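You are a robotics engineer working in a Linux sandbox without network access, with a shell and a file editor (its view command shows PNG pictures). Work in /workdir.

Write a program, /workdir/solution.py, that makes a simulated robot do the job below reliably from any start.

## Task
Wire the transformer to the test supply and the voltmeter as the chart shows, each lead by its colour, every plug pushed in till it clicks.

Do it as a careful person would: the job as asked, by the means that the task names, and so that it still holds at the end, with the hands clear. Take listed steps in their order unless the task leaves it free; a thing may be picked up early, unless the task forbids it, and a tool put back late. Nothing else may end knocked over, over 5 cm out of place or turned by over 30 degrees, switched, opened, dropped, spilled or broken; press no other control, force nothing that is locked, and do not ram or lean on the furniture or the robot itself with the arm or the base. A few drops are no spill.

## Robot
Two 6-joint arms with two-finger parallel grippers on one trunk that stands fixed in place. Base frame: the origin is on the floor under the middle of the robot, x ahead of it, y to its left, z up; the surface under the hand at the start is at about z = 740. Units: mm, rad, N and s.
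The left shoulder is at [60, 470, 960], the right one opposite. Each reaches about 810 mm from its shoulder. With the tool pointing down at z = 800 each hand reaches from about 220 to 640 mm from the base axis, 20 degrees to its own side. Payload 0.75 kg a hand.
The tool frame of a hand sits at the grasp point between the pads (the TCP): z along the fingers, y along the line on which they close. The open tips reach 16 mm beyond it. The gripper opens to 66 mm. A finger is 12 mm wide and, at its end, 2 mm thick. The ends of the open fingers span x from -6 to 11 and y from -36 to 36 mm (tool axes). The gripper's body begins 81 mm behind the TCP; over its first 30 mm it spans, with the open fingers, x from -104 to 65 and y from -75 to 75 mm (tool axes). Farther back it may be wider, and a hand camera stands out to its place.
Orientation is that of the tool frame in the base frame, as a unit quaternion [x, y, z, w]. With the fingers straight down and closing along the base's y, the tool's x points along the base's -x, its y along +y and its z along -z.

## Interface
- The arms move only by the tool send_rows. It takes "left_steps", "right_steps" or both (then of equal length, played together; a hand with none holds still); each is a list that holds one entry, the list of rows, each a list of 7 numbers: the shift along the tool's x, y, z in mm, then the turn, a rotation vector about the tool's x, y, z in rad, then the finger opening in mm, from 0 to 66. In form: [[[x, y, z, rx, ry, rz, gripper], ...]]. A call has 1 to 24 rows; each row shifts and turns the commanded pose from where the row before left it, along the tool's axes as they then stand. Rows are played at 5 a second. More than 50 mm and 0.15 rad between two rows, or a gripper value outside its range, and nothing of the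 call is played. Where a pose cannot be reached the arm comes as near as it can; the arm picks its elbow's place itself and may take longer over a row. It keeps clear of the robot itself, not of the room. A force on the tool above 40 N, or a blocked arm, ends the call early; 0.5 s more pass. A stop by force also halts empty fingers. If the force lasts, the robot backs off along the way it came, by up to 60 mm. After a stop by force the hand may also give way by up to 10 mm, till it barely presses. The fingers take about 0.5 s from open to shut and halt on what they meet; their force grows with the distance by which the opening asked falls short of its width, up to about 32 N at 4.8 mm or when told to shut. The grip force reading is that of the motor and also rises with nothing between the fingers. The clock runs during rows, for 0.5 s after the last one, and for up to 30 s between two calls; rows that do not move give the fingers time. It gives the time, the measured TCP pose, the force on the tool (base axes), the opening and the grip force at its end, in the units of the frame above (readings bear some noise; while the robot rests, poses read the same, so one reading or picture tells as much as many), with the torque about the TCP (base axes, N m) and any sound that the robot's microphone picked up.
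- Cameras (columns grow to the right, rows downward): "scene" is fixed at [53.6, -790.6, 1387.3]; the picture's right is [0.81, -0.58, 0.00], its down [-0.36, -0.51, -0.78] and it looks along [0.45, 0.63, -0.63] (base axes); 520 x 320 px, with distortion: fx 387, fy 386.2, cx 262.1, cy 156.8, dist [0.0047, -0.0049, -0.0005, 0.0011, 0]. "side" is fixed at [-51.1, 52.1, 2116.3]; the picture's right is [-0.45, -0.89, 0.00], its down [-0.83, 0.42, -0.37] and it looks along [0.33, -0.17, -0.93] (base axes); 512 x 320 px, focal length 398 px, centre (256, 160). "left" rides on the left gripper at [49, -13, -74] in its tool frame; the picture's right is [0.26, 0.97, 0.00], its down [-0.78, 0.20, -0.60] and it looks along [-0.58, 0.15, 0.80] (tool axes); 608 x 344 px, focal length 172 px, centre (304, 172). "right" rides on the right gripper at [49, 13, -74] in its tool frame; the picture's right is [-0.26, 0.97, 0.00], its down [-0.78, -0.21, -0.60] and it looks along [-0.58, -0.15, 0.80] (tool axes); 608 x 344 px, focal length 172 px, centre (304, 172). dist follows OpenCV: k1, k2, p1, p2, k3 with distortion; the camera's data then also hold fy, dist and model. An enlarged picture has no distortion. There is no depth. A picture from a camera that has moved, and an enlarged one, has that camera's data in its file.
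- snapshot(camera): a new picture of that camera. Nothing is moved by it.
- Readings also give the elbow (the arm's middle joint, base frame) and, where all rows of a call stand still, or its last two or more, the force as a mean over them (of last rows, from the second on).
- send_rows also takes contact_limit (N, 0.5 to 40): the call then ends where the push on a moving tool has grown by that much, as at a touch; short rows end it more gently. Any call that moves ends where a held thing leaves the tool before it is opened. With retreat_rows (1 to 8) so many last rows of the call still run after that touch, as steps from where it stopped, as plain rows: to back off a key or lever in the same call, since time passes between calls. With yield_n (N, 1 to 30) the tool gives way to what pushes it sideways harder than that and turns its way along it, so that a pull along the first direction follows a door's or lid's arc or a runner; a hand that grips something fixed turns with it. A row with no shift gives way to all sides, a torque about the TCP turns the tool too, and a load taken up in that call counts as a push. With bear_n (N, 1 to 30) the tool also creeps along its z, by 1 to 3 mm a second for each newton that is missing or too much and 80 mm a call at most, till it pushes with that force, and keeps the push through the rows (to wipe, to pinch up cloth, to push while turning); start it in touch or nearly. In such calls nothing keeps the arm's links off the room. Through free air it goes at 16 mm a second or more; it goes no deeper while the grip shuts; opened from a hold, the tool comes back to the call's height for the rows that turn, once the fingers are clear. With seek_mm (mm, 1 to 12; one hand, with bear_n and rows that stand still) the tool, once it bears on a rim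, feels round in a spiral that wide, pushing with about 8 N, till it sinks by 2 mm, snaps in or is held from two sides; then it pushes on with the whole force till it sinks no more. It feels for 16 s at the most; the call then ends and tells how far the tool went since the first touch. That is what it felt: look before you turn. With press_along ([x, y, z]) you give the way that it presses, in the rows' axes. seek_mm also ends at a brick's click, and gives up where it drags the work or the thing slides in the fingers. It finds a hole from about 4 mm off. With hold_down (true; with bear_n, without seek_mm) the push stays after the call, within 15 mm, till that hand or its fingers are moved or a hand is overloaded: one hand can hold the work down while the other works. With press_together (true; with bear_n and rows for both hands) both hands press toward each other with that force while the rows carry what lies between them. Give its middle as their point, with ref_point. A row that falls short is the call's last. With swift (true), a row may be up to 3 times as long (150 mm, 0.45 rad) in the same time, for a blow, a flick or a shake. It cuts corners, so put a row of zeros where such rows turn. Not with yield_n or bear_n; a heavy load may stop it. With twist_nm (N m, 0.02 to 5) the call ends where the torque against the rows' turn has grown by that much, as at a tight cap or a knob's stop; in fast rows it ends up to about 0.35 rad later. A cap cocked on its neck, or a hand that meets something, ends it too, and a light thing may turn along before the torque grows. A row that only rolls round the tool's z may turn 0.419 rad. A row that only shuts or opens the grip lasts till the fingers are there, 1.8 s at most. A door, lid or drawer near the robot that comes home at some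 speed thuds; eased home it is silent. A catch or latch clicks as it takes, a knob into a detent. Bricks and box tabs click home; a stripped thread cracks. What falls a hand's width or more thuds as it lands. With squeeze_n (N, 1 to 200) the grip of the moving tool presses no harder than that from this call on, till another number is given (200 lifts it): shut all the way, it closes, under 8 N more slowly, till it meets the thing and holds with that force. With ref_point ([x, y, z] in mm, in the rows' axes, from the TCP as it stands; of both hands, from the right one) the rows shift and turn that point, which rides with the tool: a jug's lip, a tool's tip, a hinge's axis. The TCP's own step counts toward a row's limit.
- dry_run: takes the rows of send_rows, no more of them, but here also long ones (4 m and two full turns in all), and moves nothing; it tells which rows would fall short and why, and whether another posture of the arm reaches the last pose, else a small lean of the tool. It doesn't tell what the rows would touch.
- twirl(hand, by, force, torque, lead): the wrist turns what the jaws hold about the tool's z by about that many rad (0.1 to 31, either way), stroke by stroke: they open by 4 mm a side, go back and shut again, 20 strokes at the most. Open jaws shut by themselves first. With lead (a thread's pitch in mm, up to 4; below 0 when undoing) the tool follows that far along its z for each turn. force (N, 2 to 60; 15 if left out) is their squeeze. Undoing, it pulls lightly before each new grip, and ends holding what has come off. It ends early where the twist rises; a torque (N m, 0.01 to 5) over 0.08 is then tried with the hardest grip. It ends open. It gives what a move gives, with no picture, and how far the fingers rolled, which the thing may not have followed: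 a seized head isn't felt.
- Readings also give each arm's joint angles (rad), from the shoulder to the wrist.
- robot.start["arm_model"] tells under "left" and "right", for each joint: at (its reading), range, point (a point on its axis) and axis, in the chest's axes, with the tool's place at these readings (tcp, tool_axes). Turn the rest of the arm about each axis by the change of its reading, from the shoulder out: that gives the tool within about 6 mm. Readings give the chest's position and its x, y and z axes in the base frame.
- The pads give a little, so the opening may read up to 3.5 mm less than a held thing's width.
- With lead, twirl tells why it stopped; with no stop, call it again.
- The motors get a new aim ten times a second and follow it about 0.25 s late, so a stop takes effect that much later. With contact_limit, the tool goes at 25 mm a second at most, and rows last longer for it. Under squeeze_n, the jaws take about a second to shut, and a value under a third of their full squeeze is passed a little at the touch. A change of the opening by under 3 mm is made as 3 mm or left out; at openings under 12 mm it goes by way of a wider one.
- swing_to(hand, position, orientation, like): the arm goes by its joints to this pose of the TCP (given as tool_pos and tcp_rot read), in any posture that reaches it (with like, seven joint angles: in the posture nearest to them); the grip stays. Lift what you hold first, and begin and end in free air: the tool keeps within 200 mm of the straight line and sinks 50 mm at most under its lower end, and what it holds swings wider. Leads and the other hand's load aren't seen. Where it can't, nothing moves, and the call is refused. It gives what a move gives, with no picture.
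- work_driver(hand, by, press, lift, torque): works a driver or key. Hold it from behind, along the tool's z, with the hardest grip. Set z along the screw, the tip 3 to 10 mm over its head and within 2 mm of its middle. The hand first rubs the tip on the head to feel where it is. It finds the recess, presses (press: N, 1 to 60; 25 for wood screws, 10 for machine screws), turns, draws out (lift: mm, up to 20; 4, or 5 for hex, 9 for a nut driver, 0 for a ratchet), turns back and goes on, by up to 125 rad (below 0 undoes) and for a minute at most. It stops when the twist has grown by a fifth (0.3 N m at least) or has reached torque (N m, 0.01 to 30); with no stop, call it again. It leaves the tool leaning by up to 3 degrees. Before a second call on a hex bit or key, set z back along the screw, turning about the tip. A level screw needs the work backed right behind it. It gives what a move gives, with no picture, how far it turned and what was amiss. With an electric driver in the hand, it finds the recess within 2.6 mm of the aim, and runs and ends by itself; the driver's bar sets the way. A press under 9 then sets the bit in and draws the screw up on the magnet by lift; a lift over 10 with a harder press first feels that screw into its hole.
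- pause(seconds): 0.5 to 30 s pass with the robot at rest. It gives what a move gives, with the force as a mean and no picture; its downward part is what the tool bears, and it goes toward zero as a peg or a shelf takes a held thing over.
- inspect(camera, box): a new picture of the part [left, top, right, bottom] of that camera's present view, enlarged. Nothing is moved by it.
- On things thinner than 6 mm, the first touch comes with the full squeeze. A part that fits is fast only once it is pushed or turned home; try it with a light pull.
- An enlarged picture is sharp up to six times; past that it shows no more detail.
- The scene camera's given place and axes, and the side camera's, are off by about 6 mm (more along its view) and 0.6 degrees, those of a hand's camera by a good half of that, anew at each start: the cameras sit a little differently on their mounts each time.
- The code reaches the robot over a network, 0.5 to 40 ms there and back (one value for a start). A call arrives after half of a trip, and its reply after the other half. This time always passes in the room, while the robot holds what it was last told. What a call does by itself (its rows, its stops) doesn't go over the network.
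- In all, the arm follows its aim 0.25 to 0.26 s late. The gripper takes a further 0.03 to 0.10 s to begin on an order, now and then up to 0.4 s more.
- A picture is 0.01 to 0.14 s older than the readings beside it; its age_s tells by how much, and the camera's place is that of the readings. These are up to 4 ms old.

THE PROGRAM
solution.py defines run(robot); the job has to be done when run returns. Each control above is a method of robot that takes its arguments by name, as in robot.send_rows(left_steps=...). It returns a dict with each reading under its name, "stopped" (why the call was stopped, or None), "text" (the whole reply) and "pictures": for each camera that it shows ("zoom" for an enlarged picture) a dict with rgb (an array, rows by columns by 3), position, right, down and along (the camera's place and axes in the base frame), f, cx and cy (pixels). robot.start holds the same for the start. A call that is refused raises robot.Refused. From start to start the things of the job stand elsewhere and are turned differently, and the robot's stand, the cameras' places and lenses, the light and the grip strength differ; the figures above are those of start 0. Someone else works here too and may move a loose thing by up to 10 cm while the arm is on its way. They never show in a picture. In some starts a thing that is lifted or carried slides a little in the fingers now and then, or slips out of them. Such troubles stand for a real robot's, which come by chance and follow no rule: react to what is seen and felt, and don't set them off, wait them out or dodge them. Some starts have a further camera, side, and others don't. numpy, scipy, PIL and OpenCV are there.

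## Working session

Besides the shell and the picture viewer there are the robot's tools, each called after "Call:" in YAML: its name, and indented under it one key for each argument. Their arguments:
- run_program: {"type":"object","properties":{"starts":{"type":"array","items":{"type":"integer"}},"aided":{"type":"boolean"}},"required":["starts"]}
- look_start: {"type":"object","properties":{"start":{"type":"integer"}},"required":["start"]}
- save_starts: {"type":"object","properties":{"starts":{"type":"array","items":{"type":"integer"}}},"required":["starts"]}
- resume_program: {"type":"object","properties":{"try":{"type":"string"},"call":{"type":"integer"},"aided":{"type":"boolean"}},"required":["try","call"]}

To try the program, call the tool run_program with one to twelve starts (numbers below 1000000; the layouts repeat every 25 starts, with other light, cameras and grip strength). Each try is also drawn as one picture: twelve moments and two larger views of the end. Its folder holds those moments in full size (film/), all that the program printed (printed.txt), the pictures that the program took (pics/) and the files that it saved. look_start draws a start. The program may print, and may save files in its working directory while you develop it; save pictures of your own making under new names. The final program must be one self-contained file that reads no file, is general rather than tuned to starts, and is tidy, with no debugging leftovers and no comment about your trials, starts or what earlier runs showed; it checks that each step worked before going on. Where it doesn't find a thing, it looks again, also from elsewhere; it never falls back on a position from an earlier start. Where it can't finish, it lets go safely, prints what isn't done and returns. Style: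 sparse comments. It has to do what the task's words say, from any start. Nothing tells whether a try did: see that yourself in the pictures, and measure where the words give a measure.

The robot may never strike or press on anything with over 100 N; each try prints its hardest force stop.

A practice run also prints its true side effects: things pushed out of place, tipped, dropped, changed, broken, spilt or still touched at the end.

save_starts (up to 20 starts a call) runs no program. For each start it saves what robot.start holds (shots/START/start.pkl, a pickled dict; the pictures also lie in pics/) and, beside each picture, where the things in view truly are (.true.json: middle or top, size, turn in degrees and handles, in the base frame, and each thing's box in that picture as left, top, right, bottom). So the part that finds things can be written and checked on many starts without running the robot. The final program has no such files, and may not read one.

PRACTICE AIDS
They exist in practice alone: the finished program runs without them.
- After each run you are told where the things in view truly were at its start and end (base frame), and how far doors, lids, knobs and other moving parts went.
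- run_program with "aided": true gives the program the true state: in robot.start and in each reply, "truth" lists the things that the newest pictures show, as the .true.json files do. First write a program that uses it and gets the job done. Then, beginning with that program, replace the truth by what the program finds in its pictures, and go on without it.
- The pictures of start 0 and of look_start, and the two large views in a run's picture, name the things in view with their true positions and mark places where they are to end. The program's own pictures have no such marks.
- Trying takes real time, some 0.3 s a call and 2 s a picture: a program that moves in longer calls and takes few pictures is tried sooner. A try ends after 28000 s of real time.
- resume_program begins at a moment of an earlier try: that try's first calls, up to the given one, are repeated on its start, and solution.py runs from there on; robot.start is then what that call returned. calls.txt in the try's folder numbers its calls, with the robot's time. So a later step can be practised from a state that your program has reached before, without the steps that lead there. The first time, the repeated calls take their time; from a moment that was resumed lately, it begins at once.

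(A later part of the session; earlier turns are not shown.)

```bash
cd /workdir/dev; cat src/s6_job.py
```

```text
# ---------------------------------------------------------------- the job

PARK = np.array([-.47, -.55, 2.33, .22, 1.11, 2.43])
# Places (x, y, z) and turns (tilt, yaw, roll) from which the left hand sights the instruments
SIGHTS = (((-180, 120, 260), (45, 0, 0)), ((-170, 60, 200), (45, -25, -10)), ((-160, 220, 170), (45, 15, 15)),
          ((-120, 120, 130), (40, 20, -15)), ((-90, 200, 90), (35, 0, 10)), ((-90, 90, 90), (35, 0, -10)))
CORD = 300.
PLUG_GAP = 10.5, 13.


class Trouble(Exception):
    pass


class Job:
    def __init__(self, robot):
        self.robot = robot
        self.arms = [Arm(robot, side) for side in ('left', 'right')]
        self.active, self.held = None, None
        self.seated = {}
        self.loose = {colour: [] for colour in CHART}
        self.costs = {}

    def open_sockets(self, colour):
        return [socket for socket in CHART[colour] if socket not in self.seated]

    def boxes(self):
        plugs = [socket_point(socket) + [[-42, -7, -7], [0, 7, 7]] for socket in self.seated]
        return np.array([*INSTRUMENTS, *plugs])

    # moving about

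    def other(self, arm):
        return self.arms[arm is self.arms[0]]

    def room(self, arm, q):
        room = clearance(arm, q, max(arm.gap, arm.grip), self.boxes())
        if self.held and arm is self.active:
            room = min(room, box_distance(self.held.out_of(*arm.pose(q)).at(np.array([PIN, 0])), self.boxes()) - 7)
        return room

    def travel(self, arm, q):
        """Bring the arm to this posture through free air."""
        for _ in range(3):
            p0, p1 = arm.pose()[0], arm.pose(q)[0]
            need, best = min(15, self.room(arm, arm.q), self.room(arm, q)) - 1, None
            for up, back in ((0, 0), (1, 0), (30, 0), (30, 30), (70, 20), (70, 70), (130, 30), (130, -40)):
                via = [np.r_[(p0 + u * (p1 - p0))[:2], max(p0[2], p1[2]) + up] - back * X for u in (.15, .85)]
                path = arm.path(q, via if up else [])
                room = min(self.room(arm, step) for step in path)
                if best is None or room > best[0]:
                    best = room, path
                if room >= need:
                    break
            arm.follow(best[1], 20 if self.held and arm is self.active else 30)
            if room < need or abs(arm.q - q).max() > .06: print('  go room %.0f' % best[0], q, ((arm.q - q) * 1000).round())  # DEV
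            self.check_grip(arm)
            if abs(arm.q - q).max() < .08:
                return
        if self.held and arm is self.active:
            raise Trouble(f'the {arm.side} arm cannot get there')
        arm.swing(q)

    def park(self, arm):
        q = PARK * [arm.sign, 1, 1, arm.sign, 1, arm.sign]
        if abs(arm.q - q).max() > .15:
            self.travel(arm, q)

    def go(self, arm, q):
        self.park(self.other(arm))
        self.active = arm
        self.travel(arm, q)

    def check_grip(self, arm):
        if self.held and arm is self.active and arm.gap < PLUG_GAP[0] - 2:
            self.held = None
            raise Trouble('the plug slipped out of the fingers')

    # seeing

    def calibrate(self, arm):
        mirror = np.array([1, arm.sign, 1])
        for k, (place, turn) in enumerate(SIGHTS):
            q = posture(arm, place * mirror, hand_axes(*np.multiply(turn, [1, arm.sign, arm.sign])))
            if q is None or self.room(arm, q) < 10 or (k > 1 and not arm.sightings):
                continue
            self.go(arm, q)
            view = arm.look()
            if not arm.mount_info.any():
                arm.check_fingers(view)
            if arm.sight_panels(view):
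                arm.sight_panels(arm.look(np.array([0, np.clip(arm.pose()[0][1], -200, 200), SOCKET_Z]), 300))
        print(arm.side, len(arm.sightings), np.degrees(arm.cal[:6]), arm.cal[6:9], np.degrees(arm.cal[9:12]), arm.cal[12:])  # DEV
        if len(arm.sightings) < 4:
            raise Trouble(f'the {arm.side} camera does not find the instruments')

    def viewpoint(self, arm, point):
        """A posture that looks down on this part of the table."""
        options = []
        for back, height, tilt, yaw in itertools.product((50, 15, -25), (130, 170), (30, 12), (0, -25)):
            p = np.array([min(point[0] - back, -90), point[1], height])
            q = posture(arm, p, hand_axes(tilt, arm.sign * yaw))
            if q is not None and clearance(arm, q, 66, self.boxes()) > 15:
                options.append((strain(q) + (50 - back) / 60 + height / 80 - tilt / 60 - yaw / 60, q))
        return min(options, key=lambda o: o[0], default=(np.inf, None))

    def scan(self, point, colours, arm=None):
        """Look down on a point and note the plugs of these colours that lie round it."""
        options = [(*self.viewpoint(a, point), a) for a in ([arm] if arm else self.arms)]
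        cost, q, arm = min(options, key=lambda o: o[0] + 1.5 * (o[2] is not self.active))
        if q is None:
            return
        arm.grip = 66.
        self.go(arm, q)
        view = arm.look()
        for socket in self.seated:
            view.hide(Plug('', socket_point(socket), np.eye(3)).hull(9))
        for low, high in INSTRUMENTS[:4]:
            view.hide(box_points(*zip(low, high), 500))
        self.robot.note('scan', t=view.t, R=view.R, mask=view.mask, colours=colours)  # DEV
        rgb, detail = top_view(view)
        for colour in colours:
            known, wanted = self.loose[colour], len(self.open_sockets(colour))
            for guess in lying_plugs(rgb, detail > .4, colour)[:3]:
                if len(known) == wanted or any(norm(p.at(-15) - guess.at(-15)) < 20 for p in known):
                    continue
                plug = self.examine(arm, guess, [4, 3, 8, 4, 4, 1.5])
                if plug and all(norm(p.at(-15) - plug.at(-15)) > 11 for p in known):
                    known.append(plug)

    def examine(self, arm, guess, sigma):
        """A lying plug's pose from an enlarged picture, or None if it isn't there."""
        middle = guess.at(-10)
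        view = arm.look(middle, np.clip(21000 / norm(arm.camera()[0] - middle), 100, 220))
        self.robot.note('plug', t=view.t, R=view.R, mask=view.mask, colour=guess.colour, p=guess.p, A=guess.A, sigma=sigma)  # DEV
        plug = fit_plug(view, guess, sigma)
        print('  see', guess.colour, '%.2f' % guess.score, plug.at(-13).round(1), round(plug.yaw), '%.2f %.2f' % (plug.score, plug.fit), self.robot.error(plug))  # DEV
        return plug if plug.score > .45 and plug.fit > .55 else None

    def find(self, colour):
        """Look anew for this lead's loose plugs: where they were, then everywhere."""
        wanted = len(self.open_sockets(colour))
        places = [plug.at(-15) for plug in self.loose[colour]]
        near = np.mean([p[1] for p in places] or [SOCKETS[s][1] for s in CHART[colour]])
        grid = sorted(itertools.product((-90, -200), (-360, -220, -80, 60, 200, 340)), key=lambda p: abs(p[1] - near))
        self.loose[colour] = []
        for point in places + grid:
            self.scan(point, [colour])
            if len(self.loose[colour]) == wanted:
                return
        if not self.loose[colour]:
            raise Trouble(f'no loose {colour} plug is to be seen')

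    def look_at_held(self, arm, view, sigma):
        """Refit the held plug in a picture of either hand's camera. Returns whether it fits."""
        p, R = arm.pose()
        now = self.held.out_of(p, R)
        for side in (-1, 1):
            view.hide(p + finger(FINGER_TIP, 15, side) @ R.T)
        self.robot.note('plug', t=view.t, R=view.R, mask=view.mask, colour=now.colour, p=now.p, A=now.A, sigma=sigma)  # DEV
        plug = fit_plug(view, now, sigma)
        if plug.fit < .7:
            plug = max(plug, fit_plug(view, now, np.multiply(sigma, 2.5)), key=lambda f: f.fit)
        h = plug.into(*arm.pose()); print('  held', h.at(PIN).round(1), 'ax %.1f %.1f' % (np.degrees(np.arctan2(h.axis[2], h.axis[0])), np.degrees(h.axis[1])), '%.2f %.2f' % (plug.score, plug.fit), self.robot.error(plug), len(self.robot.log) - 1)  # DEV
        if plug.fit > .5:
            self.held = plug.into(p, R)
        return plug.fit > .5

    def sight_past(self, arm, view):
        """Lay the view onto the instruments' fronts, leaving out what stands before them."""
        mask = view.mask.copy()
        for socket in self.seated:
            view.hide(Plug('', socket_point(socket), np.eye(3)).hull(8))
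        if self.held:
            p, R = self.active.pose()
            view.hide(self.held.out_of(p, R).hull(9))
            if arm is not self.active:
                view.hide(p + hand_points(20)[len(HAND_BODY):] @ R.T)
                view.hide(p + HAND_BODY @ R.T)
        t0 = view.t  # DEV
        found = arm.sight_panels(view)
        print('  sight', arm.side, found, int(view.fit[0]), int(view.fit[1]), (view.t - t0).round(1))  # DEV
        view.mask = mask
        return found

    def from_above(self, arm, sigma, hole=None):
        """The holding hand's own camera tells how the plug lies sideways."""
        middle = self.held.out_of(*arm.pose()).at(-9)
        view = arm.look(middle, 170) if hole is None else arm.look(.6 * middle + .4 * hole, 280)
        if hole is not None:
            self.sight_past(arm, view)
        view.mask = view.open
        return self.look_at_held(arm, view, sigma)

    def from_beside(self, arm, hole, sigma):
        """The other hand's camera tells the plug's height and slope."""
        other = self.other(arm)
        view = other.look(.5 * (self.held.out_of(*arm.pose()).at(-9) + hole), 140)
        self.sight_past(other, view)
        return self.look_at_held(arm, view, sigma)

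    def watch(self, arm, hole):
        """Bring the other hand's camera beside this socket."""
        other, boxes, options = self.other(arm), self.boxes(), []
        p, R = arm.pose()
        hand = p + HAND_BODY @ R.T
        boxes = np.r_[boxes, [[hand.min(0) - 20, hand.max(0) + [35, 20, 20]]]]
        f, c = other.lens
        for (aside, height), tilt, yaw, roll in itertools.product(
                ((190, 95), (230, 110), (280, 125)), (50, 35), (15, 35, 55), (0, 15, 30)):
            R = hand_axes(tilt, -other.sign * yaw, -other.sign * roll)
            eye = hole + [-75, other.sign * aside, height]
            d = (hole - 25 * X - eye) @ R @ other.mount[1]
            off = abs(f * d[:2] / d[2] - [0, -35]) / (c - [75, 75])
            q = posture(other, eye - R @ other.mount[0], R) if d[2] > 0 and off.max() < 1 else None
            if q is not None and clearance(other, q, 66, boxes) > 14:
                options.append((strain(q) + aside / 60 + off.max(), len(options), q))
        if not options:
            raise Trouble('the other hand cannot look on')
        other.grip = 66.
        self.travel(other, min(options)[2])

    # planning

    def insertion_cost(self, grasp, socket):
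        key = grasp.arm.side, grasp.tilt, grasp.place, socket
        if key not in self.costs:
            ways = insertions(grasp.arm, grasp.held(), socket, self.boxes(), 7)
            self.costs[key] = ways[0][0] if ways else np.inf
        return self.costs[key]

    def direct(self, plug, socket):
        """The cost and the grasp for taking this plug straight to the socket."""
        best, boxes = (np.inf, None), self.boxes()
        for arm, tilt, skew in itertools.product(self.arms, (30, 25, 35, 20), (0, -8, 8, -16, 16, -24, 24)):
            grasp = Grasp(arm, tilt, skew)
            cost = grasp.cost + .04 * abs(tilt - 30) + self.insertion_cost(grasp, socket)
            if cost < best[0]:
                way = stroke(arm, *grasp.pose(plug), HOVER * Z, OPEN, boxes, 4)
                if way and cost + way[2] < best[0]:
                    best = cost + way[2], grasp
        return best

    def choose(self, colour):
        """The plug to take next, its socket, and the grasp if it can go there directly."""
        options = []
        for plug, socket in itertools.product(self.loose[colour], self.open_sockets(colour)):
            cost, grasp = self.direct(plug, socket)
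            cost = min(cost, 8) + abs(plug.p[1] - SOCKETS[socket][1]) / 200
            for other, last in itertools.product(self.loose[colour], self.open_sockets(colour)):
                if other is not plug and last != socket:
                    apart = other.at(-BODY) - socket_point(socket) + 40 * X
                    turn = np.radians(np.clip(apart[1] * .45, -70, 70) - other.yaw)
                    after = other.moved(np.array([0, 0, turn, 0, 0, 0]))
                    crossed = apart[1] * (other.p[1] - plug.p[1]) < 0
                    cost += .7 * min(self.direct(after, last)[0], 8) + max(0, norm(apart) - 200) / 15 + 3 * crossed
            options.append((cost, plug, socket, grasp))
        return min(options, key=lambda o: o[0])[1:]

    def next_lead(self, colours):
        """A lead that is begun, else the one whose cord will least cover other plugs."""
        for colour in colours:
            if len(self.open_sockets(colour)) == 1:
                return colour

        def covers(a, b):
            y0, y1 = (SOCKETS[s][1] for s in CHART[a])
            u = np.linspace(0, np.pi, 30)
            cord = np.c_[-40 - np.sqrt(21000 - .25 * (y1 - y0) ** 2) * np.sin(u) ** .6,
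                         y0 + (y1 - y0) * (1 - np.cos(u)) / 2]
            return sum(ramp(norm(cord - plug.at(-18)[:2]).min(), 55, 20) for plug in self.loose[b])

        table = {(a, b): covers(a, b) for a, b in itertools.permutations(colours, 2)}
        return min(itertools.permutations(colours),
                   key=lambda order: sum(table[pair] for pair in itertools.combinations(order, 2)))[0]

    # handling

    def pick(self, plug, grasp):
        arm = grasp.arm
        for _ in range(3):
            way = stroke(arm, *grasp.pose(plug), HOVER * Z, OPEN, self.boxes(), 1, grasp.forward)
            if not way:
                raise Trouble(f'the {plug.colour} plug is out of reach')
            arm.grip = 50.
            self.go(arm, way[0])
            seen = self.examine(arm, plug, [4, 3, 8, 4, 4, 1])
            if not seen:
                raise Trouble(f'the {plug.colour} plug is not where it was')
            shift, plug = norm(seen.at(PIN) - plug.at(PIN)) + norm(seen.at(-BODY) - plug.at(-BODY)), seen
            if shift < 20:
                break
        p, R = grasp.pose(plug)
        arm.grip = OPEN
        for height in (20, 8, 2, 0):
            arm.line(p + height * Z, R, 10)
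        print('  down', (arm.pose()[0] - p).round(1), arm.force)  # DEV
        arm.fingers(0)
        if not PLUG_GAP[0] < arm.gap < PLUG_GAP[1]:
            raise Trouble(f'the fingers shut to {arm.gap:.1f} mm, not on the {plug.colour} plug')
        self.held = grasp.held()
        self.held.colour = plug.colour
        now = self.held.out_of(*arm.pose())
        self.held = Plug(plug.colour, np.r_[now.p[:2], FLAT], rz(np.radians(now.yaw))).into(*arm.pose())
        if not self.from_above(arm, [3, .3, 2, 3, .7, .3]):
            self.held = None
            raise Trouble(f'what the fingers hold does not look like the {plug.colour} plug')
        arm.line(arm.pose()[0] + 55 * Z)
        self.check_grip(arm)

    def release(self, arm, way):
        self.held = None
        arm.relax()
        arm.fingers(22)
        arm.line(arm.pose()[0] + way)

    def put_down(self, arm, spot):
        p, R = holding(self.held, spot.p, spot.A)
        p[2] = max(p[2] + .5, 1 - (finger(FINGER_TIP[:4], arm.gap, 1) @ R[2]).min())
        q = posture(arm, p + HOVER * Z, R, self.held.axis[0] > 0)
        if q is not None:
            self.go(arm, q)
            for height in (15, 4, 0):
                arm.line(p + height * Z, R, 10)
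        self.loose[spot.colour].append(spot)
        self.release(arm, 60 * Z)

    def aim_at(self, arm, socket):
        """The plug's axes for going into the socket, and the posture at the stand-off."""
        ways = insertions(arm, self.held, socket, self.boxes(), 1)
        if not ways:
            raise Trouble(f'the plug, as it is held, cannot be brought to {socket}')
        return rx(ways[0][1]), ways[0][2]

    def present(self, arm, socket):
        """Carry the plug before its socket, with the other hand looking on."""
        hole = socket_point(socket)
        A, q = self.aim_at(arm, socket)
        above = arm.nearest(*holding(self.held, hole - 62 * X + 16 * Z, A), q)
        self.go(arm, above if above is not None and self.room(arm, above) > 0 else q)
        self.from_above(arm, [2, 4, .8, 3, .3, 1])
        arm.line(*holding(self.held, hole - 46 * X, A))
        self.check_grip(arm)
        self.watch(arm, hole)

    def line_up(self, arm, socket):
        """Bring the pin's tip just before the hole. Returns the plug's axes."""
        hole = socket_point(socket)
        for _ in range(3):
            seen = self.from_beside(arm, hole, [2, 8, .5, 2.5, .3, 2])
            if not (self.from_above(arm, [2, .2, .8, .3, .8, .15], hole) and seen):
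                raise Trouble('the plug does not lie in the fingers as it should')
            A, _ = self.aim_at(arm, socket)
            start = -self.held.out_of(*arm.pose()).at(PIN)[0]
            for gap in (24, 15, 8):
                if gap < start or gap == 15:
                    arm.line(*holding(self.held, hole - (PIN + gap) * X, A), 8)
                    self.check_grip(arm)
            self.from_beside(arm, hole, [1, 3, .3, 1, .1, 1])
            for gap in (5, 3, 2, 1, 1):
                arm.line(*holding(self.held, hole - (PIN + gap) * X, A), 8)
                self.check_grip(arm)
                now = self.held.out_of(*arm.pose())
                miss = now.at(PIN) - hole
                if gap <= 3: print('  near', miss.round(1), np.degrees(now.axis[1:]).round(1))  # DEV
                if gap <= 3 and norm(miss[1:]) < .8 or miss[0] > -1:
                    break
            if norm(miss[1:]) < 1.4 and norm(now.axis[1:]) < .04:
                break
            arm.line(arm.pose()[0] - 22 * X, speed=8)
        return A

    def push(self, arm, hole, A):
        """Push the plug straight in, harder where it halts, till it clicks or will go no farther.

        For the last stretch the elbow stands, since its friction would trip the force stop.
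        """
        lead, joints, force, last = arm.leading(X), np.ones(6), 0., None
        weight = np.array([1, 1, 1, 40, 40, 40])
        arm.clicked = False
        for _ in range(45):
            p, R = arm.pose()
            now = self.held.out_of(p, R)
            tip = now.at(PIN) - hole
            force += 0 if last is None else 3 * ramp(tip[0] - last, 1.5, .3)
            last = tip[0]
            if arm.clicked or force > (15 if tip[0] < 2.5 else 44) or tip[0] > PIN + 5 or norm(arm.force) > 38:
                break
            if joints[2] and (tip[0] > 7.5 or norm(arm.force) > 30):
                joints[2], lead[2], elbow = 0, arm.sag[2], arm.q[2]
            J = arm.jacobian(arm.q)
            J[:3] += np.cross(J[3:].T, now.at(PIN) - p).T
            M = J * weight[:, None] * joints
            solve = np.linalg.solve(M.T @ M + 30 * np.eye(6), M.T * weight)
            aside = (tip - np.clip(tip, -.4, .4)) * [0, 1, 1]
            lead += .4 * solve @ np.r_[-aside, rotvec(A @ now.A.T) * joints[2]]
            aim = arm.q + lead + 1.8 * solve[:, 0] + force * J[0] / STIFFNESS
            if not joints[2]:
                aim[2] += elbow - arm.q[2]
            played = arm.play([aim])
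            self.check_grip(arm)
            self.robot.note('push', q=arm.q, aim=arm.aim, tip=self.held.out_of(*arm.pose()).at(PIN) - hole, force=force, F=arm.force, J=J)  # DEV
            self.trace.append('%.0f:%.1f,%.1f,%.1f,%.0f' % (force, *(self.held.out_of(*arm.pose()).at(PIN) - hole), norm(arm.force)))  # DEV
            if not played:
                break
        print('  push', arm.clicked, arm.force, ' '.join(self.trace), self.robot.error(self.held.out_of(*arm.pose()))); self.trace = []  # DEV
        arm.relax()
        return arm.clicked

    def regrip(self, arm, hole, A):
        """Take a fresh, straight grip on a plug that stands part way in its socket."""
        front = hole + self.held.out_of(*arm.pose()).p[0] * X
        colour, self.held = self.held.colour, None
        arm.fingers(24)
        held = Grasp(arm, 30).held()
        p, R = holding(held, front, A)
        for back in (9, 4, 0):
            arm.line(p - back * X, R, 8)
        arm.fingers(0)
        self.held = Plug(colour, front, A).into(*arm.pose())
        self.check_grip(arm)

    def insert(self, arm, socket):
        hole = socket_point(socket)
        self.trace = []  # DEV
        self.present(arm, socket)
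        A = self.line_up(arm, socket)
        for _ in range(5):
            if self.push(arm, hole, A):
                self.seated[socket], self.costs = self.held.colour, {}
                self.from_beside(arm, hole, [1, 3, .3, 2, .1, 1])  # DEV
                return self.release(arm, np.array([-25, 0, 45]))
            self.from_beside(arm, hole, [1, 6, .5, 3, .2, 1.5])
            if self.held.out_of(*arm.pose()).at(PIN)[0] > 3:
                self.regrip(arm, hole, A)
            else:
                arm.line(arm.pose()[0] - 30 * X, speed=8)
                A = self.line_up(arm, socket)
        if self.held.out_of(*arm.pose()).at(PIN)[0] > 3:
            self.seated[socket] = self.held.colour
            self.release(arm, np.array([-25, 0, 45]))
        raise Trouble(f'the plug does not click into {socket}')

    def relocate(self, plug, socket):
        """Lay the plug where it can be taken for its socket."""
        boxes, options = self.boxes(), []
        others = [p.at(s) for plugs in self.loose.values() for p in plugs if p is not plug for s in (10, -15, -50)]
        partner = ([socket_point(s) - 40 * X for s in CHART[plug.colour] if s in self.seated]
                   + [p.at(-40) for p in self.loose[plug.colour] if p is not plug])
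        grasps = [Grasp(arm, tilt, skew, -18, forward) for arm, tilt, skew, forward in itertools.product(
            self.arms, (15, 25, 5), (0, -20, 20), (True, False))]
        grasps = [(g, stroke(g.arm, *g.pose(plug), HOVER * Z, OPEN, boxes, 4, g.forward)) for g in grasps]
        grasps = sorted([(way[2] + g.cost + 1.5 * (not g.forward), k, g) for k, (g, way) in enumerate(grasps) if way])
        spots = []
        for x, y in itertools.product((-50, -75, -100), np.arange(-340, 341, 20)):
            spot = Plug(plug.colour, np.array([x, y, FLAT]), np.eye(3))
            crowd = sum(ramp(norm(p - spot.at(-18)), 55, 25) for p in others)
            far = sum(max(0, norm(p - spot.at(-40)) - 130) / 25 + ramp(norm(p - spot.at(-40)), 60, 30) * 3 for p in partner)
            spots.append((3 * crowd + far + norm(spot.p - plug.p) / 150, len(spots), spot))
        for cost, _, spot in sorted(spots)[:40]:
            if options and cost > min(options)[0]:
                break
            cost += max(self.direct(spot.moved(np.array([0, 0, turn, 0, 0, 0])), socket)[0] for turn in (-.4, .4))
            for price, _, grasp in grasps if cost < np.inf else []:
                way = stroke(grasp.arm, *holding(grasp.held(), spot.p, spot.A), HOVER * Z, OPEN, boxes, 4, grasp.forward)
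                if way:
                    options.append((cost + price + way[2], len(options), spot, grasp))
        if not options:
            raise Trouble(f'the {plug.colour} plug cannot be brought within reach of {socket}')
        _, _, spot, grasp = min(options)
        print(' relocate', grasp.arm.side, grasp.tilt, grasp.skew, grasp.forward, spot.p)  # DEV
        self.pick(plug, grasp)
        self.loose[plug.colour].remove(plug)
        self.put_down(grasp.arm, spot)

    def step(self, colour):
        self.find(colour)
        plug, socket, grasp = self.choose(colour)
        print(colour, plug.at(-13).round(), round(plug.yaw), '->', socket, grasp and (grasp.arm.side, grasp.tilt, grasp.skew), 't', self.active.reply['time'], len(self.robot.log))  # DEV
        if grasp is None:
            return self.relocate(plug, socket)
        self.pick(plug, grasp)
        self.loose[colour].remove(plug)
        self.insert(grasp.arm, socket)

    def recover(self):
        """Lay down what is held and lift the open hand."""
        arm = self.active
        if self.held:
            now = self.held.out_of(*arm.pose())
            self.put_down(arm, Plug(now.colour, np.array([min(now.p[0], -70), now.p[1], FLAT]), rz(np.radians(now.yaw))))
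        elif arm and arm.pose()[0][2] < 80:
            arm.fingers(max(OPEN, arm.grip))
            arm.line(arm.pose()[0] + 60 * Z)

    def work(self):
        for arm in self.arms:
            arm.swing(PARK * [arm.sign, 1, 1, arm.sign, 1, arm.sign])
        for arm in self.arms[::-1]:
            self.calibrate(arm)
            for y in (90, 280):
                self.scan((-100, arm.sign * y), list(CHART), arm)
        tries = dict.fromkeys(CHART, 0)
        while True:
            colours = [c for c in CHART if self.open_sockets(c) and tries[c] < 4]
            if not colours:
                break
            colour = self.next_lead(colours)
            tries[colour] += 1
            try:
                self.step(colour)
            except Trouble as trouble:
                print('TROUBLE', trouble, len(self.robot.log))  # DEV
                self.recover()
        for arm in self.arms:
            self.park(arm)
        print('seated', len(self.seated), 'time', self.arms[0].reply['time'], self.arms[1].reply['time'])  # DEV
```

```bash
cd /workdir/dev; cat src/s2_view.py src/s3_plug.py
```

```text
# ---------------------------------------------------------------- pictures

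# A finger in tool axes, y counted outward from its pad
FINGER_TIP = np.array([[8.5, 0, 16], [8.5, 2.7, 16], [-1, 0, 16], [-1, 2.7, 16],
                       [20, 0, -38], [20, 24, -38], [-20, 0, -38], [-20, 24, -38]])
FINGER_ROOT = np.array([[x, y, z] for x, z in ((21, -38), (31, -49), (29, -60), (22, -70),
                                               (-24, -58), (-20, -38)) for y in (0, 26)])


def finger(points, gap, side):
    return (points + [0, gap / 2, 0]) * [1, side, 1]


def sample(image, uv):
    shape = uv.shape[:-1]
    uv = uv.reshape(-1, shape[-1], 2).astype(np.float32)
    out = cv2.remap(image, uv, None, cv2.INTER_LINEAR, borderMode=cv2.BORDER_REPLICATE)
    return out.reshape(shape + image.shape[2:])


class View:
    """A hand camera's picture; t and R place the camera (right, down, along)."""

    def __init__(self, picture, t, R):
        self.rgb = picture['rgb'].astype(np.float32)
        self.gray = self.rgb.mean(2)
        self.f = picture['f']
        self.c = np.array([picture['cx'], picture['cy']]) - .5
        self.t, self.R = t, R
        self.mask = np.zeros(self.gray.shape, np.uint8)
        self.mask[2:-2, 2:-2] = 1

    def project(self, P, t=None, R=None):
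        t, R = (self.t, self.R) if t is None else (t, R)
        d = (P - t[..., None, :]) @ R
        return self.c + self.f * d[..., :2] / np.maximum(d[..., 2:], 1)

    def ray(self, uv):
        return unit(self.R @ np.r_[(uv - self.c) / self.f, 1])

    def move(self, x):
        self.t, self.R = self.t + x[3:], rot(x[:3]) @ self.R

    def hide(self, P, margin=0.):
        """Mask out the convex hull of these points."""
        if ((P - self.t) @ self.R[:, 2]).min() < 3:
            return
        hull = cv2.convexHull(np.clip(self.project(P), -3e4, 3e4).round().astype(np.int32))
        cv2.fillConvexPoly(self.mask, hull, 0)
        cv2.polylines(self.mask, [hull], True, 0, max(1, int(2 * margin * self.f)))

    def shows(self, uv):
        rows, cols = self.mask.shape
        return self.mask[np.clip(uv[..., 1], 0, rows - 1).astype(int),
                         np.clip(uv[..., 0], 0, cols - 1).astype(int)] > 0


def image_normals(view, P, T, N):
    """Pixels of edge points P with tangents T, their normals towards N, and px/mm across."""
    uv = view.project(P)
    n = unit(view.project(P + .1 * T) - uv)[:, ::-1] * [1, -1]
    scale = 10 * (n * (view.project(P + .1 * N) - uv)).sum(1)
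    return uv, n * np.where(scale < 0, -1, 1)[:, None], abs(scale)


def profiles(image, uv, n, reach):
    at = np.arange(-reach - 6, reach + 6.1, .5)
    line = uv[:, None] + at[:, None] * n[:, None]
    along = (n[:, ::-1] * [1, -1])[:, None]
    return at, sum(sample(image, line + k * along) for k in (-1, 0, 1)) / 3


def peaks(at, response, reach):
    """Place and height of the best peak near the middle of each profile."""
    i = np.arange(len(response))
    j = (response * np.exp(-.5 * (at / reach) ** 2))[:, 12:-12].argmax(1) + 12
    for _ in range(2):
        j = j + (response[i, j + 1] > response[i, j]) - (response[i, j - 1] > response[i, j])
    a, b, c = response[i, j - 1], response[i, j], response[i, j + 1]
    return at[j] + .5 * np.clip(.5 * (a - c) / np.minimum(a - 2 * b + c, -1e-6), -1, 1), b


def search(score, cov, rounds, first=1200):
    """Cross-entropy search for the best score(samples, round) under a Gaussian prior."""
    mean, spread, prior = np.zeros(len(cov)), cov, np.linalg.inv(cov)
    for k in range(rounds):
        xs = mean + rng.standard_normal((first if k < 2 else 400, len(cov))) @ np.linalg.cholesky(spread).T
        s = score(xs, k)
        best = np.argsort(.003 * ((xs @ prior) * xs).sum(1) - s)[:35]
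        mean, spread = xs[best].mean(0), 1.6 * np.cov(xs[best].T) + .08 * spread
    return mean, s[best].mean()


class Edges:
    """Points on known edges: steps from dark to bright along N, or bright ridges."""

    def __init__(self):
        self.P, self.T, self.N = np.zeros((3, 0, 3))
        self.step, self.weight, self.part = np.zeros(0, bool), np.zeros(0), np.zeros(0, str)

    def add(self, P, T, N, step, weight, part):
        for name, value in dict(P=P, T=T + 0 * P, N=N + 0 * P, step=[step] * len(P),
                                weight=[weight] * len(P), part=[part] * len(P)).items():
            setattr(self, name, np.concatenate([getattr(self, name), value]))

    def line(self, a, b, N, count, part='', step=True, weight=1.):
        a, b = np.array(a, float), np.array(b, float)
        self.add(a + np.outer((np.arange(count) + .5) / count, b - a), unit(b - a), N, step, weight, part)

    def ring(self, centre, radius, count, part, step=False):
        a = np.arange(count) * 2 * np.pi / count
        N = np.c_[0 * a, np.cos(a), np.sin(a)]
        self.add(centre + radius * N, np.cross(X, N), N, step, 1., part)

    def slide(self, view, reach):
        """Turn the view by the picture shift that lays these edges best on the picture's."""
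        uv, n, scale = image_normals(view, self.P, self.T, self.N)
        ok = view.shows(uv)
        if ok.sum() < 30:
            return
        uv, n, s = uv[ok], n[ok], max(1., .4 * np.median(scale[ok]))
        gy, gx = np.gradient(cv2.GaussianBlur(np.log(view.gray + 15), (0, 0), s))
        (gxy, gxx), gyy = np.gradient(gx), np.gradient(gy)[0]
        at = np.arange(-reach, reach + .1, max(.8 * s, reach / 25))
        shifts = np.stack(np.meshgrid(at, at), -1).reshape(-1, 1, 2)
        slope = (sample(np.dstack([gx, gy]), uv + shifts) * n).sum(-1)
        bend = (sample(np.dstack([gxx, 2 * gxy, gyy]), uv + shifts)
                * np.c_[n[:, 0] ** 2, n[:, 0] * n[:, 1], n[:, 1] ** 2]).sum(-1)
        fit = np.tanh(np.where(self.step[ok], 6 * s * slope, -12 * s * s * bend)).sum(1)
        view.move(np.r_[np.cross(view.ray(uv.mean(0) + shifts[fit.argmax(), 0]), view.ray(uv.mean(0))), 0, 0, 0])

    def fit(self, view, cov, reaches=(6, 5, 4, 3, 2.5, 2)):
        """Move the view onto the edges. Returns the points that fit, those in sight, the information."""
        prior, x = np.linalg.inv(cov), np.zeros(6)
        steps = np.diag([1e-4] * 3 + [1e-2] * 3)
        for reach in reaches:
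            uv, n, scale = image_normals(view, self.P, self.T, self.N)
            seen = view.shows(uv)
            if seen.sum() < 12:
                return seen & False, seen, np.zeros((6, 6))
            at, values = profiles(view.gray, uv, n, reach)
            s = 2 * max(1., .3 * np.median(scale[seen]))
            d, height = peaks(at, np.where(self.step[:, None], s * gaussian_filter1d(values, s, order=1),
                                           -s * s * gaussian_filter1d(values, s, order=2)), reach)
            ok, found = seen & (height > 2) & (abs(d) < reach), uv + d[:, None] * n
            for _ in range(3):
                uv = view.project(self.P)
                r = ((found - uv) * n).sum(1)
                moved = view.project(self.P, view.t + steps[:, 3:], rot(steps[:, :3]) @ view.R)
                J = (((moved - uv) * n).sum(-1) / steps.sum(1)[:, None]).T
                w = 4 * ok * self.weight / (1 + (4 * r / reach) ** 2) ** 2
                H = J.T @ (J * w[:, None])
                dx = np.linalg.solve(H + prior, J.T @ (w * r) - prior @ x)
                x += dx
                view.move(dx)
        return ok & (abs(r) < 1.2), seen, H


def finger_edges(gap):
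    e = Edges()
    for side in (-1, 1):
        for a, b, N, count in (((8.73, 3.14, 15), (15.9, 16.93, -19), X, 14),
                               ((-1.18, .13, 15), (-13.27, 3.47, -19), -X, 14),
                               ((5.7, .12, 16.15), (-.8, .1, 16), Z, 8)):
            e.line(*finger(np.array([a, b]), gap, side), N, count)
    return e


def panel_edges():
    e = Edges()
    radius = {'supply': 8.14, 'transformer': 8.82, 'voltmeter': 8.58}
    for part, y in SOCKETS.values():
        e.ring(np.array([0, y, SOCKET_Z]), radius[part], 36, part, step=part == 'supply')
        e.ring(np.array([-.4, y, SOCKET_Z]), 2.54, 18, part)
    e.line((0, 0, 26), (0, 0, 78), Y, 16, 'transformer', step=False)
    e.line((.84, 110, 1.1), (.84, -110, 1.1), -Z, 36, 'transformer', weight=.3)
    for y, N in ((-157.8, -Y), (-246.3, Y)):
        e.line((0, y, 77), (0, y, 131), N, 12, 'voltmeter')
    for z, N in ((75.7, Z), (134.4, -Z)):
        e.line((0, -162, z), (0, -244, z), N, 16, 'voltmeter')
    e.line((.63, -160, 1.6), (.63, -248, 1.6), -Z, 16, 'voltmeter', weight=.3)
    for y, N in ((281.2, -Y), (154.3, Y)):
        e.line((.3, y, 7), (.3, y, 109), N, 16, 'supply', weight=.3)
    for z, N in ((2, Z), (114.8, -Z)):
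        e.line((.3, 275, z), (.3, 158, z), N, 18, 'supply', weight=.3)
    return e


def panel_sketch():
    """The fronts' rough colours at 1 px/mm, and where the sketch holds."""
    image, known = np.zeros((165, 580, 3), np.float32), np.zeros((165, 580), np.float32)
    for y0, y1, z0, z1, colour in (
            (285, -260, -14, 0, (130, 145, 115)), (281, 154, 0, 113, (165, 160, 145)),
            (116, -116, 0, 92, (135, 70, 25)), (-152, -252, 0, 135, (35, 38, 33)),
            (-158, -246, 74, 132, (170, 165, 150)), (275, 160, 96, 106, (110, 108, 100)),
            (78, 8, 72, 83, (165, 130, 100)), (-14, -104, 72, 83, (165, 130, 100)),
            (112, -110, 56, 66, (150, 100, 65)), (-164, -244, 13, 21, (95, 95, 90)),
            (-170, -228, 56, 66, (75, 75, 70))):
        image[150 - z1:150 - z0, 300 - y0:300 - y1] = colour
        known[150 - z1:150 - z0, 300 - y0:300 - y1] = 1
    for _, y in SOCKETS.values():
        cv2.circle(image, (int(300 - y), int(152 - SOCKET_Z)), 8, (45, 48, 45), -1)
    cv2.circle(image, (125, 66), 11, (50, 35, 32), -1)
    return image, known


PANEL = panel_edges()


def match_sketch(view, cov):
    """Move the view so that the fronts' colours lie roughly right. Returns the correlation."""
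    def features(rgb):
        log = np.log(rgb + 12).astype(np.float32)
        return np.dstack([log.mean(2), 2.4 * (log[..., 0] - log[..., 1])])

    image, known = panel_sketch()
    sketch, picture = features(image) * known[..., None], features(view.rgb)
    r, c = np.nonzero(known)
    P = np.c_[0 * r, 299.5 - c, 151.5 - r].astype(np.float32)
    seen = np.nonzero(view.shows(view.project(P)))[0]
    if len(seen) < 3000:
        return 0.
    k = rng.choice(seen, 450, replace=False)
    r, c, P = r[k], c[k], P[k]
    scale = view.f / norm(P - view.t).mean()
    blurs = (8, 7, 5, 4, 4, 3, 3, 2, 2, 2, 1.5, 1.5)

    def score(xs, k):
        a = cv2.GaussianBlur(sketch, (0, 0), blurs[k])[r, c] / cv2.GaussianBlur(known, (0, 0), blurs[k])[r, c, None]
        uv = view.project(P, (view.t + xs[:, 3:]).astype(np.float32), (rot(xs[:, :3]) @ view.R).astype(np.float32))
        b = sample(cv2.GaussianBlur(picture, (0, 0), .7 * blurs[k] * scale), uv)
        w = view.shows(uv)[..., None].astype(np.float32)
        n = w.sum(1, keepdims=True) + 1e-3
        a, b = ((v - (v * w).sum(1, keepdims=True) / n) * w for v in (a, b))
        return ((a * b).sum((1, 2)) / np.sqrt((a * a).sum((1, 2)) * (b * b).sum((1, 2)) + 1e-6)
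                * np.minimum(1, n[:, 0, 0] / 330))

    x, value = search(score, cov, len(blurs), 2000)
    view.move(x)
    return value


# ---------------------------------------------------------------- plugs

HUES = {'red': -10, 'brown': -37, 'green': -133, 'blue': 120}


def table_colour(view):
    v, u = np.mgrid[4:view.mask.shape[0]:8, 4:view.mask.shape[1]:8]
    uv = np.c_[u.ravel(), v.ravel()]
    d = np.c_[(uv - view.c) / view.f, np.ones(len(uv))] @ view.R.T
    P = view.t - d * view.t[2] / np.minimum(d[:, 2:], -1e-3)
    rgb = view.rgb[uv[:, 1], uv[:, 0]]
    ok = (view.shows(uv) & (P[:, 0] > -300) & (P[:, 0] < -3) & (abs(P[:, 1]) < 550)
          & (rgb.min(1) > .65 * rgb.max(1)) & (rgb.max(1) > 60))
    if ok.sum() < 30:
        return np.array([150., 158., 137.])
    level = rgb[ok].mean(1)
    return np.median(rgb[ok] / level[:, None], 0) * np.percentile(level, 60)


def likeness(rgb, colour):
    """How much each pixel, given relative to the table's colour, looks like this lead."""
    top = rgb.max(-1)
    a, b = ((rgb[..., k] - rgb[..., 1]) / (top + .1) for k in (0, 2))
    chroma = np.hypot(a, b)
    if colour == 'black':
        tint = ramp(a + .4 * b, .0, .06)
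        return ramp(chroma, .27, .17) * ramp(top - .35 * tint, .62, .3)
    off = np.degrees(wrap(np.arctan2(b, a) - np.radians(HUES[colour])))
    if colour == 'red':
        return ramp(chroma, .12, .28) * ramp(off, -15, -9) * ramp(off, 40, 25)
    if colour == 'brown':
        return ramp(chroma, .12, .25) * ramp(off, 18, 12) * ramp(off, -35, -22)
    return ramp(chroma, .12, .28) * ramp(abs(off), 26, 16)


class Plug:
    """A plug's pose: p is the middle of the body's front, A's first column the pin's way."""

    def __init__(self, colour, p, A, score=0.):
        self.colour, self.p, self.A, self.score = colour, p, A, score

    @property
    def axis(self):
        return self.A[:, 0]

    @property
    def yaw(self):
        return np.degrees(np.arctan2(self.axis[1], self.axis[0]))

    def at(self, s):
        return self.p + np.multiply.outer(s, self.axis)

    def into(self, p, R):
        return Plug(self.colour, R.T @ (self.p - p), R.T @ self.A, self.score)

    def out_of(self, p, R):
        return Plug(self.colour, R @ self.p + p, R @ self.A, self.score)

    def moved(self, x):
        """Turned and shifted in its own axes, about the middle of the body."""
        A = self.A @ rot(x[:3])
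        return Plug(self.colour, self.at(-BODY / 2) + self.A @ x[3:] + BODY / 2 * A[:, 0], A, self.score)

    def hull(self, radius=7.5):
        return np.array([self.p + self.A @ [s, radius * np.cos(a), radius * np.sin(a)]
                         for s in (1, -BODY - CONE) for a in np.arange(8) * np.pi / 4])


def plug_pattern():
    """Points (along, across) on and beside a plug, with weights for its colour."""
    body = np.linspace(-BODY + 2.5, -2.5, 7)
    groups = (([(s, w) for s in body for w in (-4.7, -1.7, 1.7, 4.7)], .8),
              ([(-BODY - s, 0) for s in (2, 5, 8, 11)], .2),
              ([(s, w) for s in body for w in (-9, 9)], -.5),
              ([(s, w) for s in (2.5, 5) for w in (-4.5, 4.5)], -.3),
              ([(s, 0) for s in (4, 7, 10)], -.1),
              ([(-BODY - s, w) for s in (3, 6) for w in (-6.5, 6.5)], -.2))
    return (np.array([p for points, _ in groups for p in points]),
            np.array([w / len(points) for points, w in groups for _ in points]))


PATTERN, PATTERN_WEIGHT = plug_pattern()
MAP_X, MAP_Y, MAP_STEP = -380., -620., 1.5
MAP_POINTS = np.stack(np.meshgrid(MAP_X + MAP_STEP * np.arange(400), MAP_Y + MAP_STEP * np.arange(827),
                                  [FLAT], indexing='ij'), -1)[:, :, 0].astype(np.float32)


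def top_view(view):
    """The picture laid out on the table, in units of the table's colour, and its px/mm there."""
    uv = view.project(MAP_POINTS, view.t.astype(np.float32), view.R.astype(np.float32))
    ray = MAP_POINTS - view.t
    depth = np.maximum(ray @ view.R[:, 2], 1)
    detail = view.f / depth * view.t[2] / norm(ray) * view.shows(uv)
    return sample(view.rgb, uv) / table_colour(view).astype(np.float32), detail


def lying_plugs(rgb, known, colour, least=.52):
    """Plugs of one colour in a top view, the best first."""
    rows, cols = np.nonzero(known)
    if not len(rows):
        return []
    window = np.s_[rows.min():rows.max() + 1, cols.min():cols.max() + 1]
    like = np.where(known, likeness(rgb, colour), .35)[window].astype(np.float32)
    best, way = np.zeros_like(like), np.zeros_like(like)
    for yaw in np.radians(np.arange(0, 360, 10)):
        kernel = np.zeros((41, 41), np.float32)
        at = ((PATTERN + [BODY / 2, 0]) @ rz(yaw)[:2, :2].T / MAP_STEP + 20).round().astype(int)
        np.add.at(kernel, tuple(at.T), PATTERN_WEIGHT)
        value = cv2.filter2D(like, -1, kernel)
        way[value > best] = yaw
        best = np.maximum(best, value)
    best *= known[window]
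    plugs = []
    while best.max() > least and len(plugs) < 5:
        i, j = np.unravel_index(best.argmax(), best.shape)
        A = rz(way[i, j])
        plugs.append(Plug(colour, MAP_POINTS[window][i, j] + BODY / 2 * A[:, 0], A, float(best[i, j])))
        cv2.circle(best, (int(j), int(i)), 7, 0, -1)
        ends = [(int(j + s * A[1, 0]), int(i + s * A[0, 0])) for s in (-16, 12)]
        cv2.line(best, *ends, 0, 9)
    return plugs


def plug_outline(plug, eye):
    """Edge points in the plug's axes as seen from eye."""
    eye = plug.A.T @ (eye - plug.p)
    a = (np.arange(8) + .5) * np.pi / 4
    corner = FLAT / np.cos(np.pi / 8) * np.c_[0 * a, np.cos(a), np.sin(a)]
    face = np.c_[0 * a, np.cos(a - np.pi / 8), np.sin(a - np.pi / 8)]
    lit = (face @ eye - FLAT) / norm(eye) > .14
    across = unit(np.cross(X, eye))
    e = Edges()
    for k in range(8):
        c, d = corner[k], corner[k - 1]
        if lit[k] != lit[(k + 1) % 8]:
            e.line(c - 1.5 * X, c - (BODY - 3) * X, c, 20, 'side')
        elif lit[k] and min(unit(eye) @ face[k], unit(eye) @ face[(k + 1) % 8]) > .35:
            e.line(c - 1.5 * X, c - (BODY - 1.5) * X, across, 10, 'facet', weight=.5)
        for s, way, cover, part in ((0, 1, 2.8, 'front'), (-BODY, -1, 4.8, 'rear')):
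            if lit[k] != (way * (eye[0] - s) > 0):
                for u in (.2, .4, .6, .8):
                    P = .94 * (d + u * (c - d)) + s * X
                    if abs(P @ across) > cover:
                        e.add(P[None], unit(c - d), way * X, True, 1.5, part)
    for side in (-1, 1):
        w = side * across
        e.line(3 * X + 1.7 * w, (PIN - 2.5) * X + 1.7 * w, w, 8, 'pin', weight=.5)
    e.line(PIN * X - .5 * across, PIN * X + .5 * across, X, 3, 'tip')
    return e


def outline_in(view, plug):
    e = plug_outline(plug, view.t)
    return e, *image_normals(view, plug.p + e.P @ plug.A.T, e.T @ plug.A.T, e.N @ plug.A.T)[:2]


def fit_plug(view, plug, sigma):
    """The plug's pose that fits the picture, near the given one. sigma: degrees, mm in its axes."""
    sigma = np.r_[np.radians(sigma[:3]), sigma[3:]]
    rgb = view.rgb / table_colour(view).astype(np.float32)
    like = likeness(cv2.GaussianBlur(rgb, (0, 0), .8), plug.colour).astype(np.float32)
    like[view.mask == 0] = .4
    scale = view.f / ((plug.at(-BODY / 2) - view.t) @ view.R[:, 2])
    outline, _, normals = outline_in(view, plug)
    share = dict(side=.25, facet=0, front=.3, rear=.05, pin=.15, tip=.1)
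    weight = np.array([share[part] / (outline.part == part).sum() for part in outline.part])

    def colour_score(xs, blur):
        axis = rot(xs[:, :3])[:, :, 0] @ plug.A.T
        middle = plug.at(-BODY / 2) + xs[:, 3:] @ plug.A.T
        across = unit(np.cross(axis, view.t - middle))
        P = middle[:, None] + (PATTERN[:, :1] + BODY / 2) * axis[:, None] + PATTERN[:, 1:] * across[:, None]
        return sample(cv2.GaussianBlur(like, (0, 0), blur), view.project(P)) @ PATTERN_WEIGHT

    def score(xs, k):
        blur = max(1., scale * .75 ** k * 1.6)
        gy, gx = np.gradient(cv2.GaussianBlur(np.log(rgb + .15), (0, 0), blur), axis=(0, 1))
        P = (outline.P + BODY / 2 * X) @ rot(xs[:, :3]).transpose(0, 2, 1) + xs[:, None, 3:]
        uv = view.project(plug.at(-BODY / 2) + P @ plug.A.T)
        slope = norm(sample(gx, uv) * normals[:, :1] + sample(gy, uv) * normals[:, 1:])
        return colour_score(xs, 1.5 * blur) + np.where(view.shows(uv), np.tanh(4 * blur * slope), .3) @ weight

    x, _ = search(score, np.diag(sigma ** 2), 7, 1000)
    x[0] = 0
    steps = np.diag([1e-4] * 3 + [1e-2] * 3)
    for reach in (1.5, 1., .7, .5, .4):
        reach = max(2., np.round(2 * reach * scale) / 2)
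        e, uv, n = outline_in(view, plug.moved(x))
        at, values = profiles(np.dstack([rgb, like]), uv, n, reach)
        slope = norm(gaussian_filter1d(values[..., :3], 2, 1, order=1))
        drop = ramp(-gaussian_filter1d(values[..., 3], 4, 1, order=1), 0, .05)
        rim = np.isin(e.part, ('side', 'front', 'rear'))
        d, height = peaks(at, slope * np.where(rim[:, None], .25 + .75 * drop, 1), reach)
        d += peaks(*rebase(at, slope, d), 1.)[0]
        found = uv + d[:, None] * n
        seen = view.shows(uv + 2 * n)
        ok = seen & (height > .012) & (abs(d) < reach)
        for _ in range(3):
            poses = [plug.moved(x + step) for step in np.r_[np.zeros((1, 6)), steps]]
            uvs = np.array([view.project(q.p + e.P @ q.A.T) for q in poses])
            r = ((found - uvs[0]) * n).sum(1)
            J = (((uvs[1:] - uvs[0]) * n).sum(-1) / steps.sum(1)[:, None]).T
            w = ok * e.weight / (1 + (2.5 * r / reach) ** 2) ** 2
            H = J.T @ (J * w[:, None]) + np.diag(sigma ** -2.)
            x += np.linalg.solve(H, J.T @ (w * r) - x / sigma ** 2)
    fitted, good = plug.moved(x), ok & (abs(r) < 1.3)
    fitted.score = float(colour_score(x[None], scale * .7)[0])
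    fitted.fit = np.mean([good[k].sum() / max(3, seen[k].sum())
                          for k in (e.part == 'side', e.part == 'front', np.isin(e.part, ('pin', 'tip')))])
    fitted.debug = dict(found=found, uv=uvs[0], ok=ok, r=r, n=n, e=e, H=H, x=x, like=like)  # DEV
    return fitted


def rebase(at, response, centre):
    """Short pieces of the profiles round the given places."""
    near = np.arange(-7, 7.1, .5)
    return near, np.array([np.interp(c + near, at, line) for c, line in zip(centre, response)])
```

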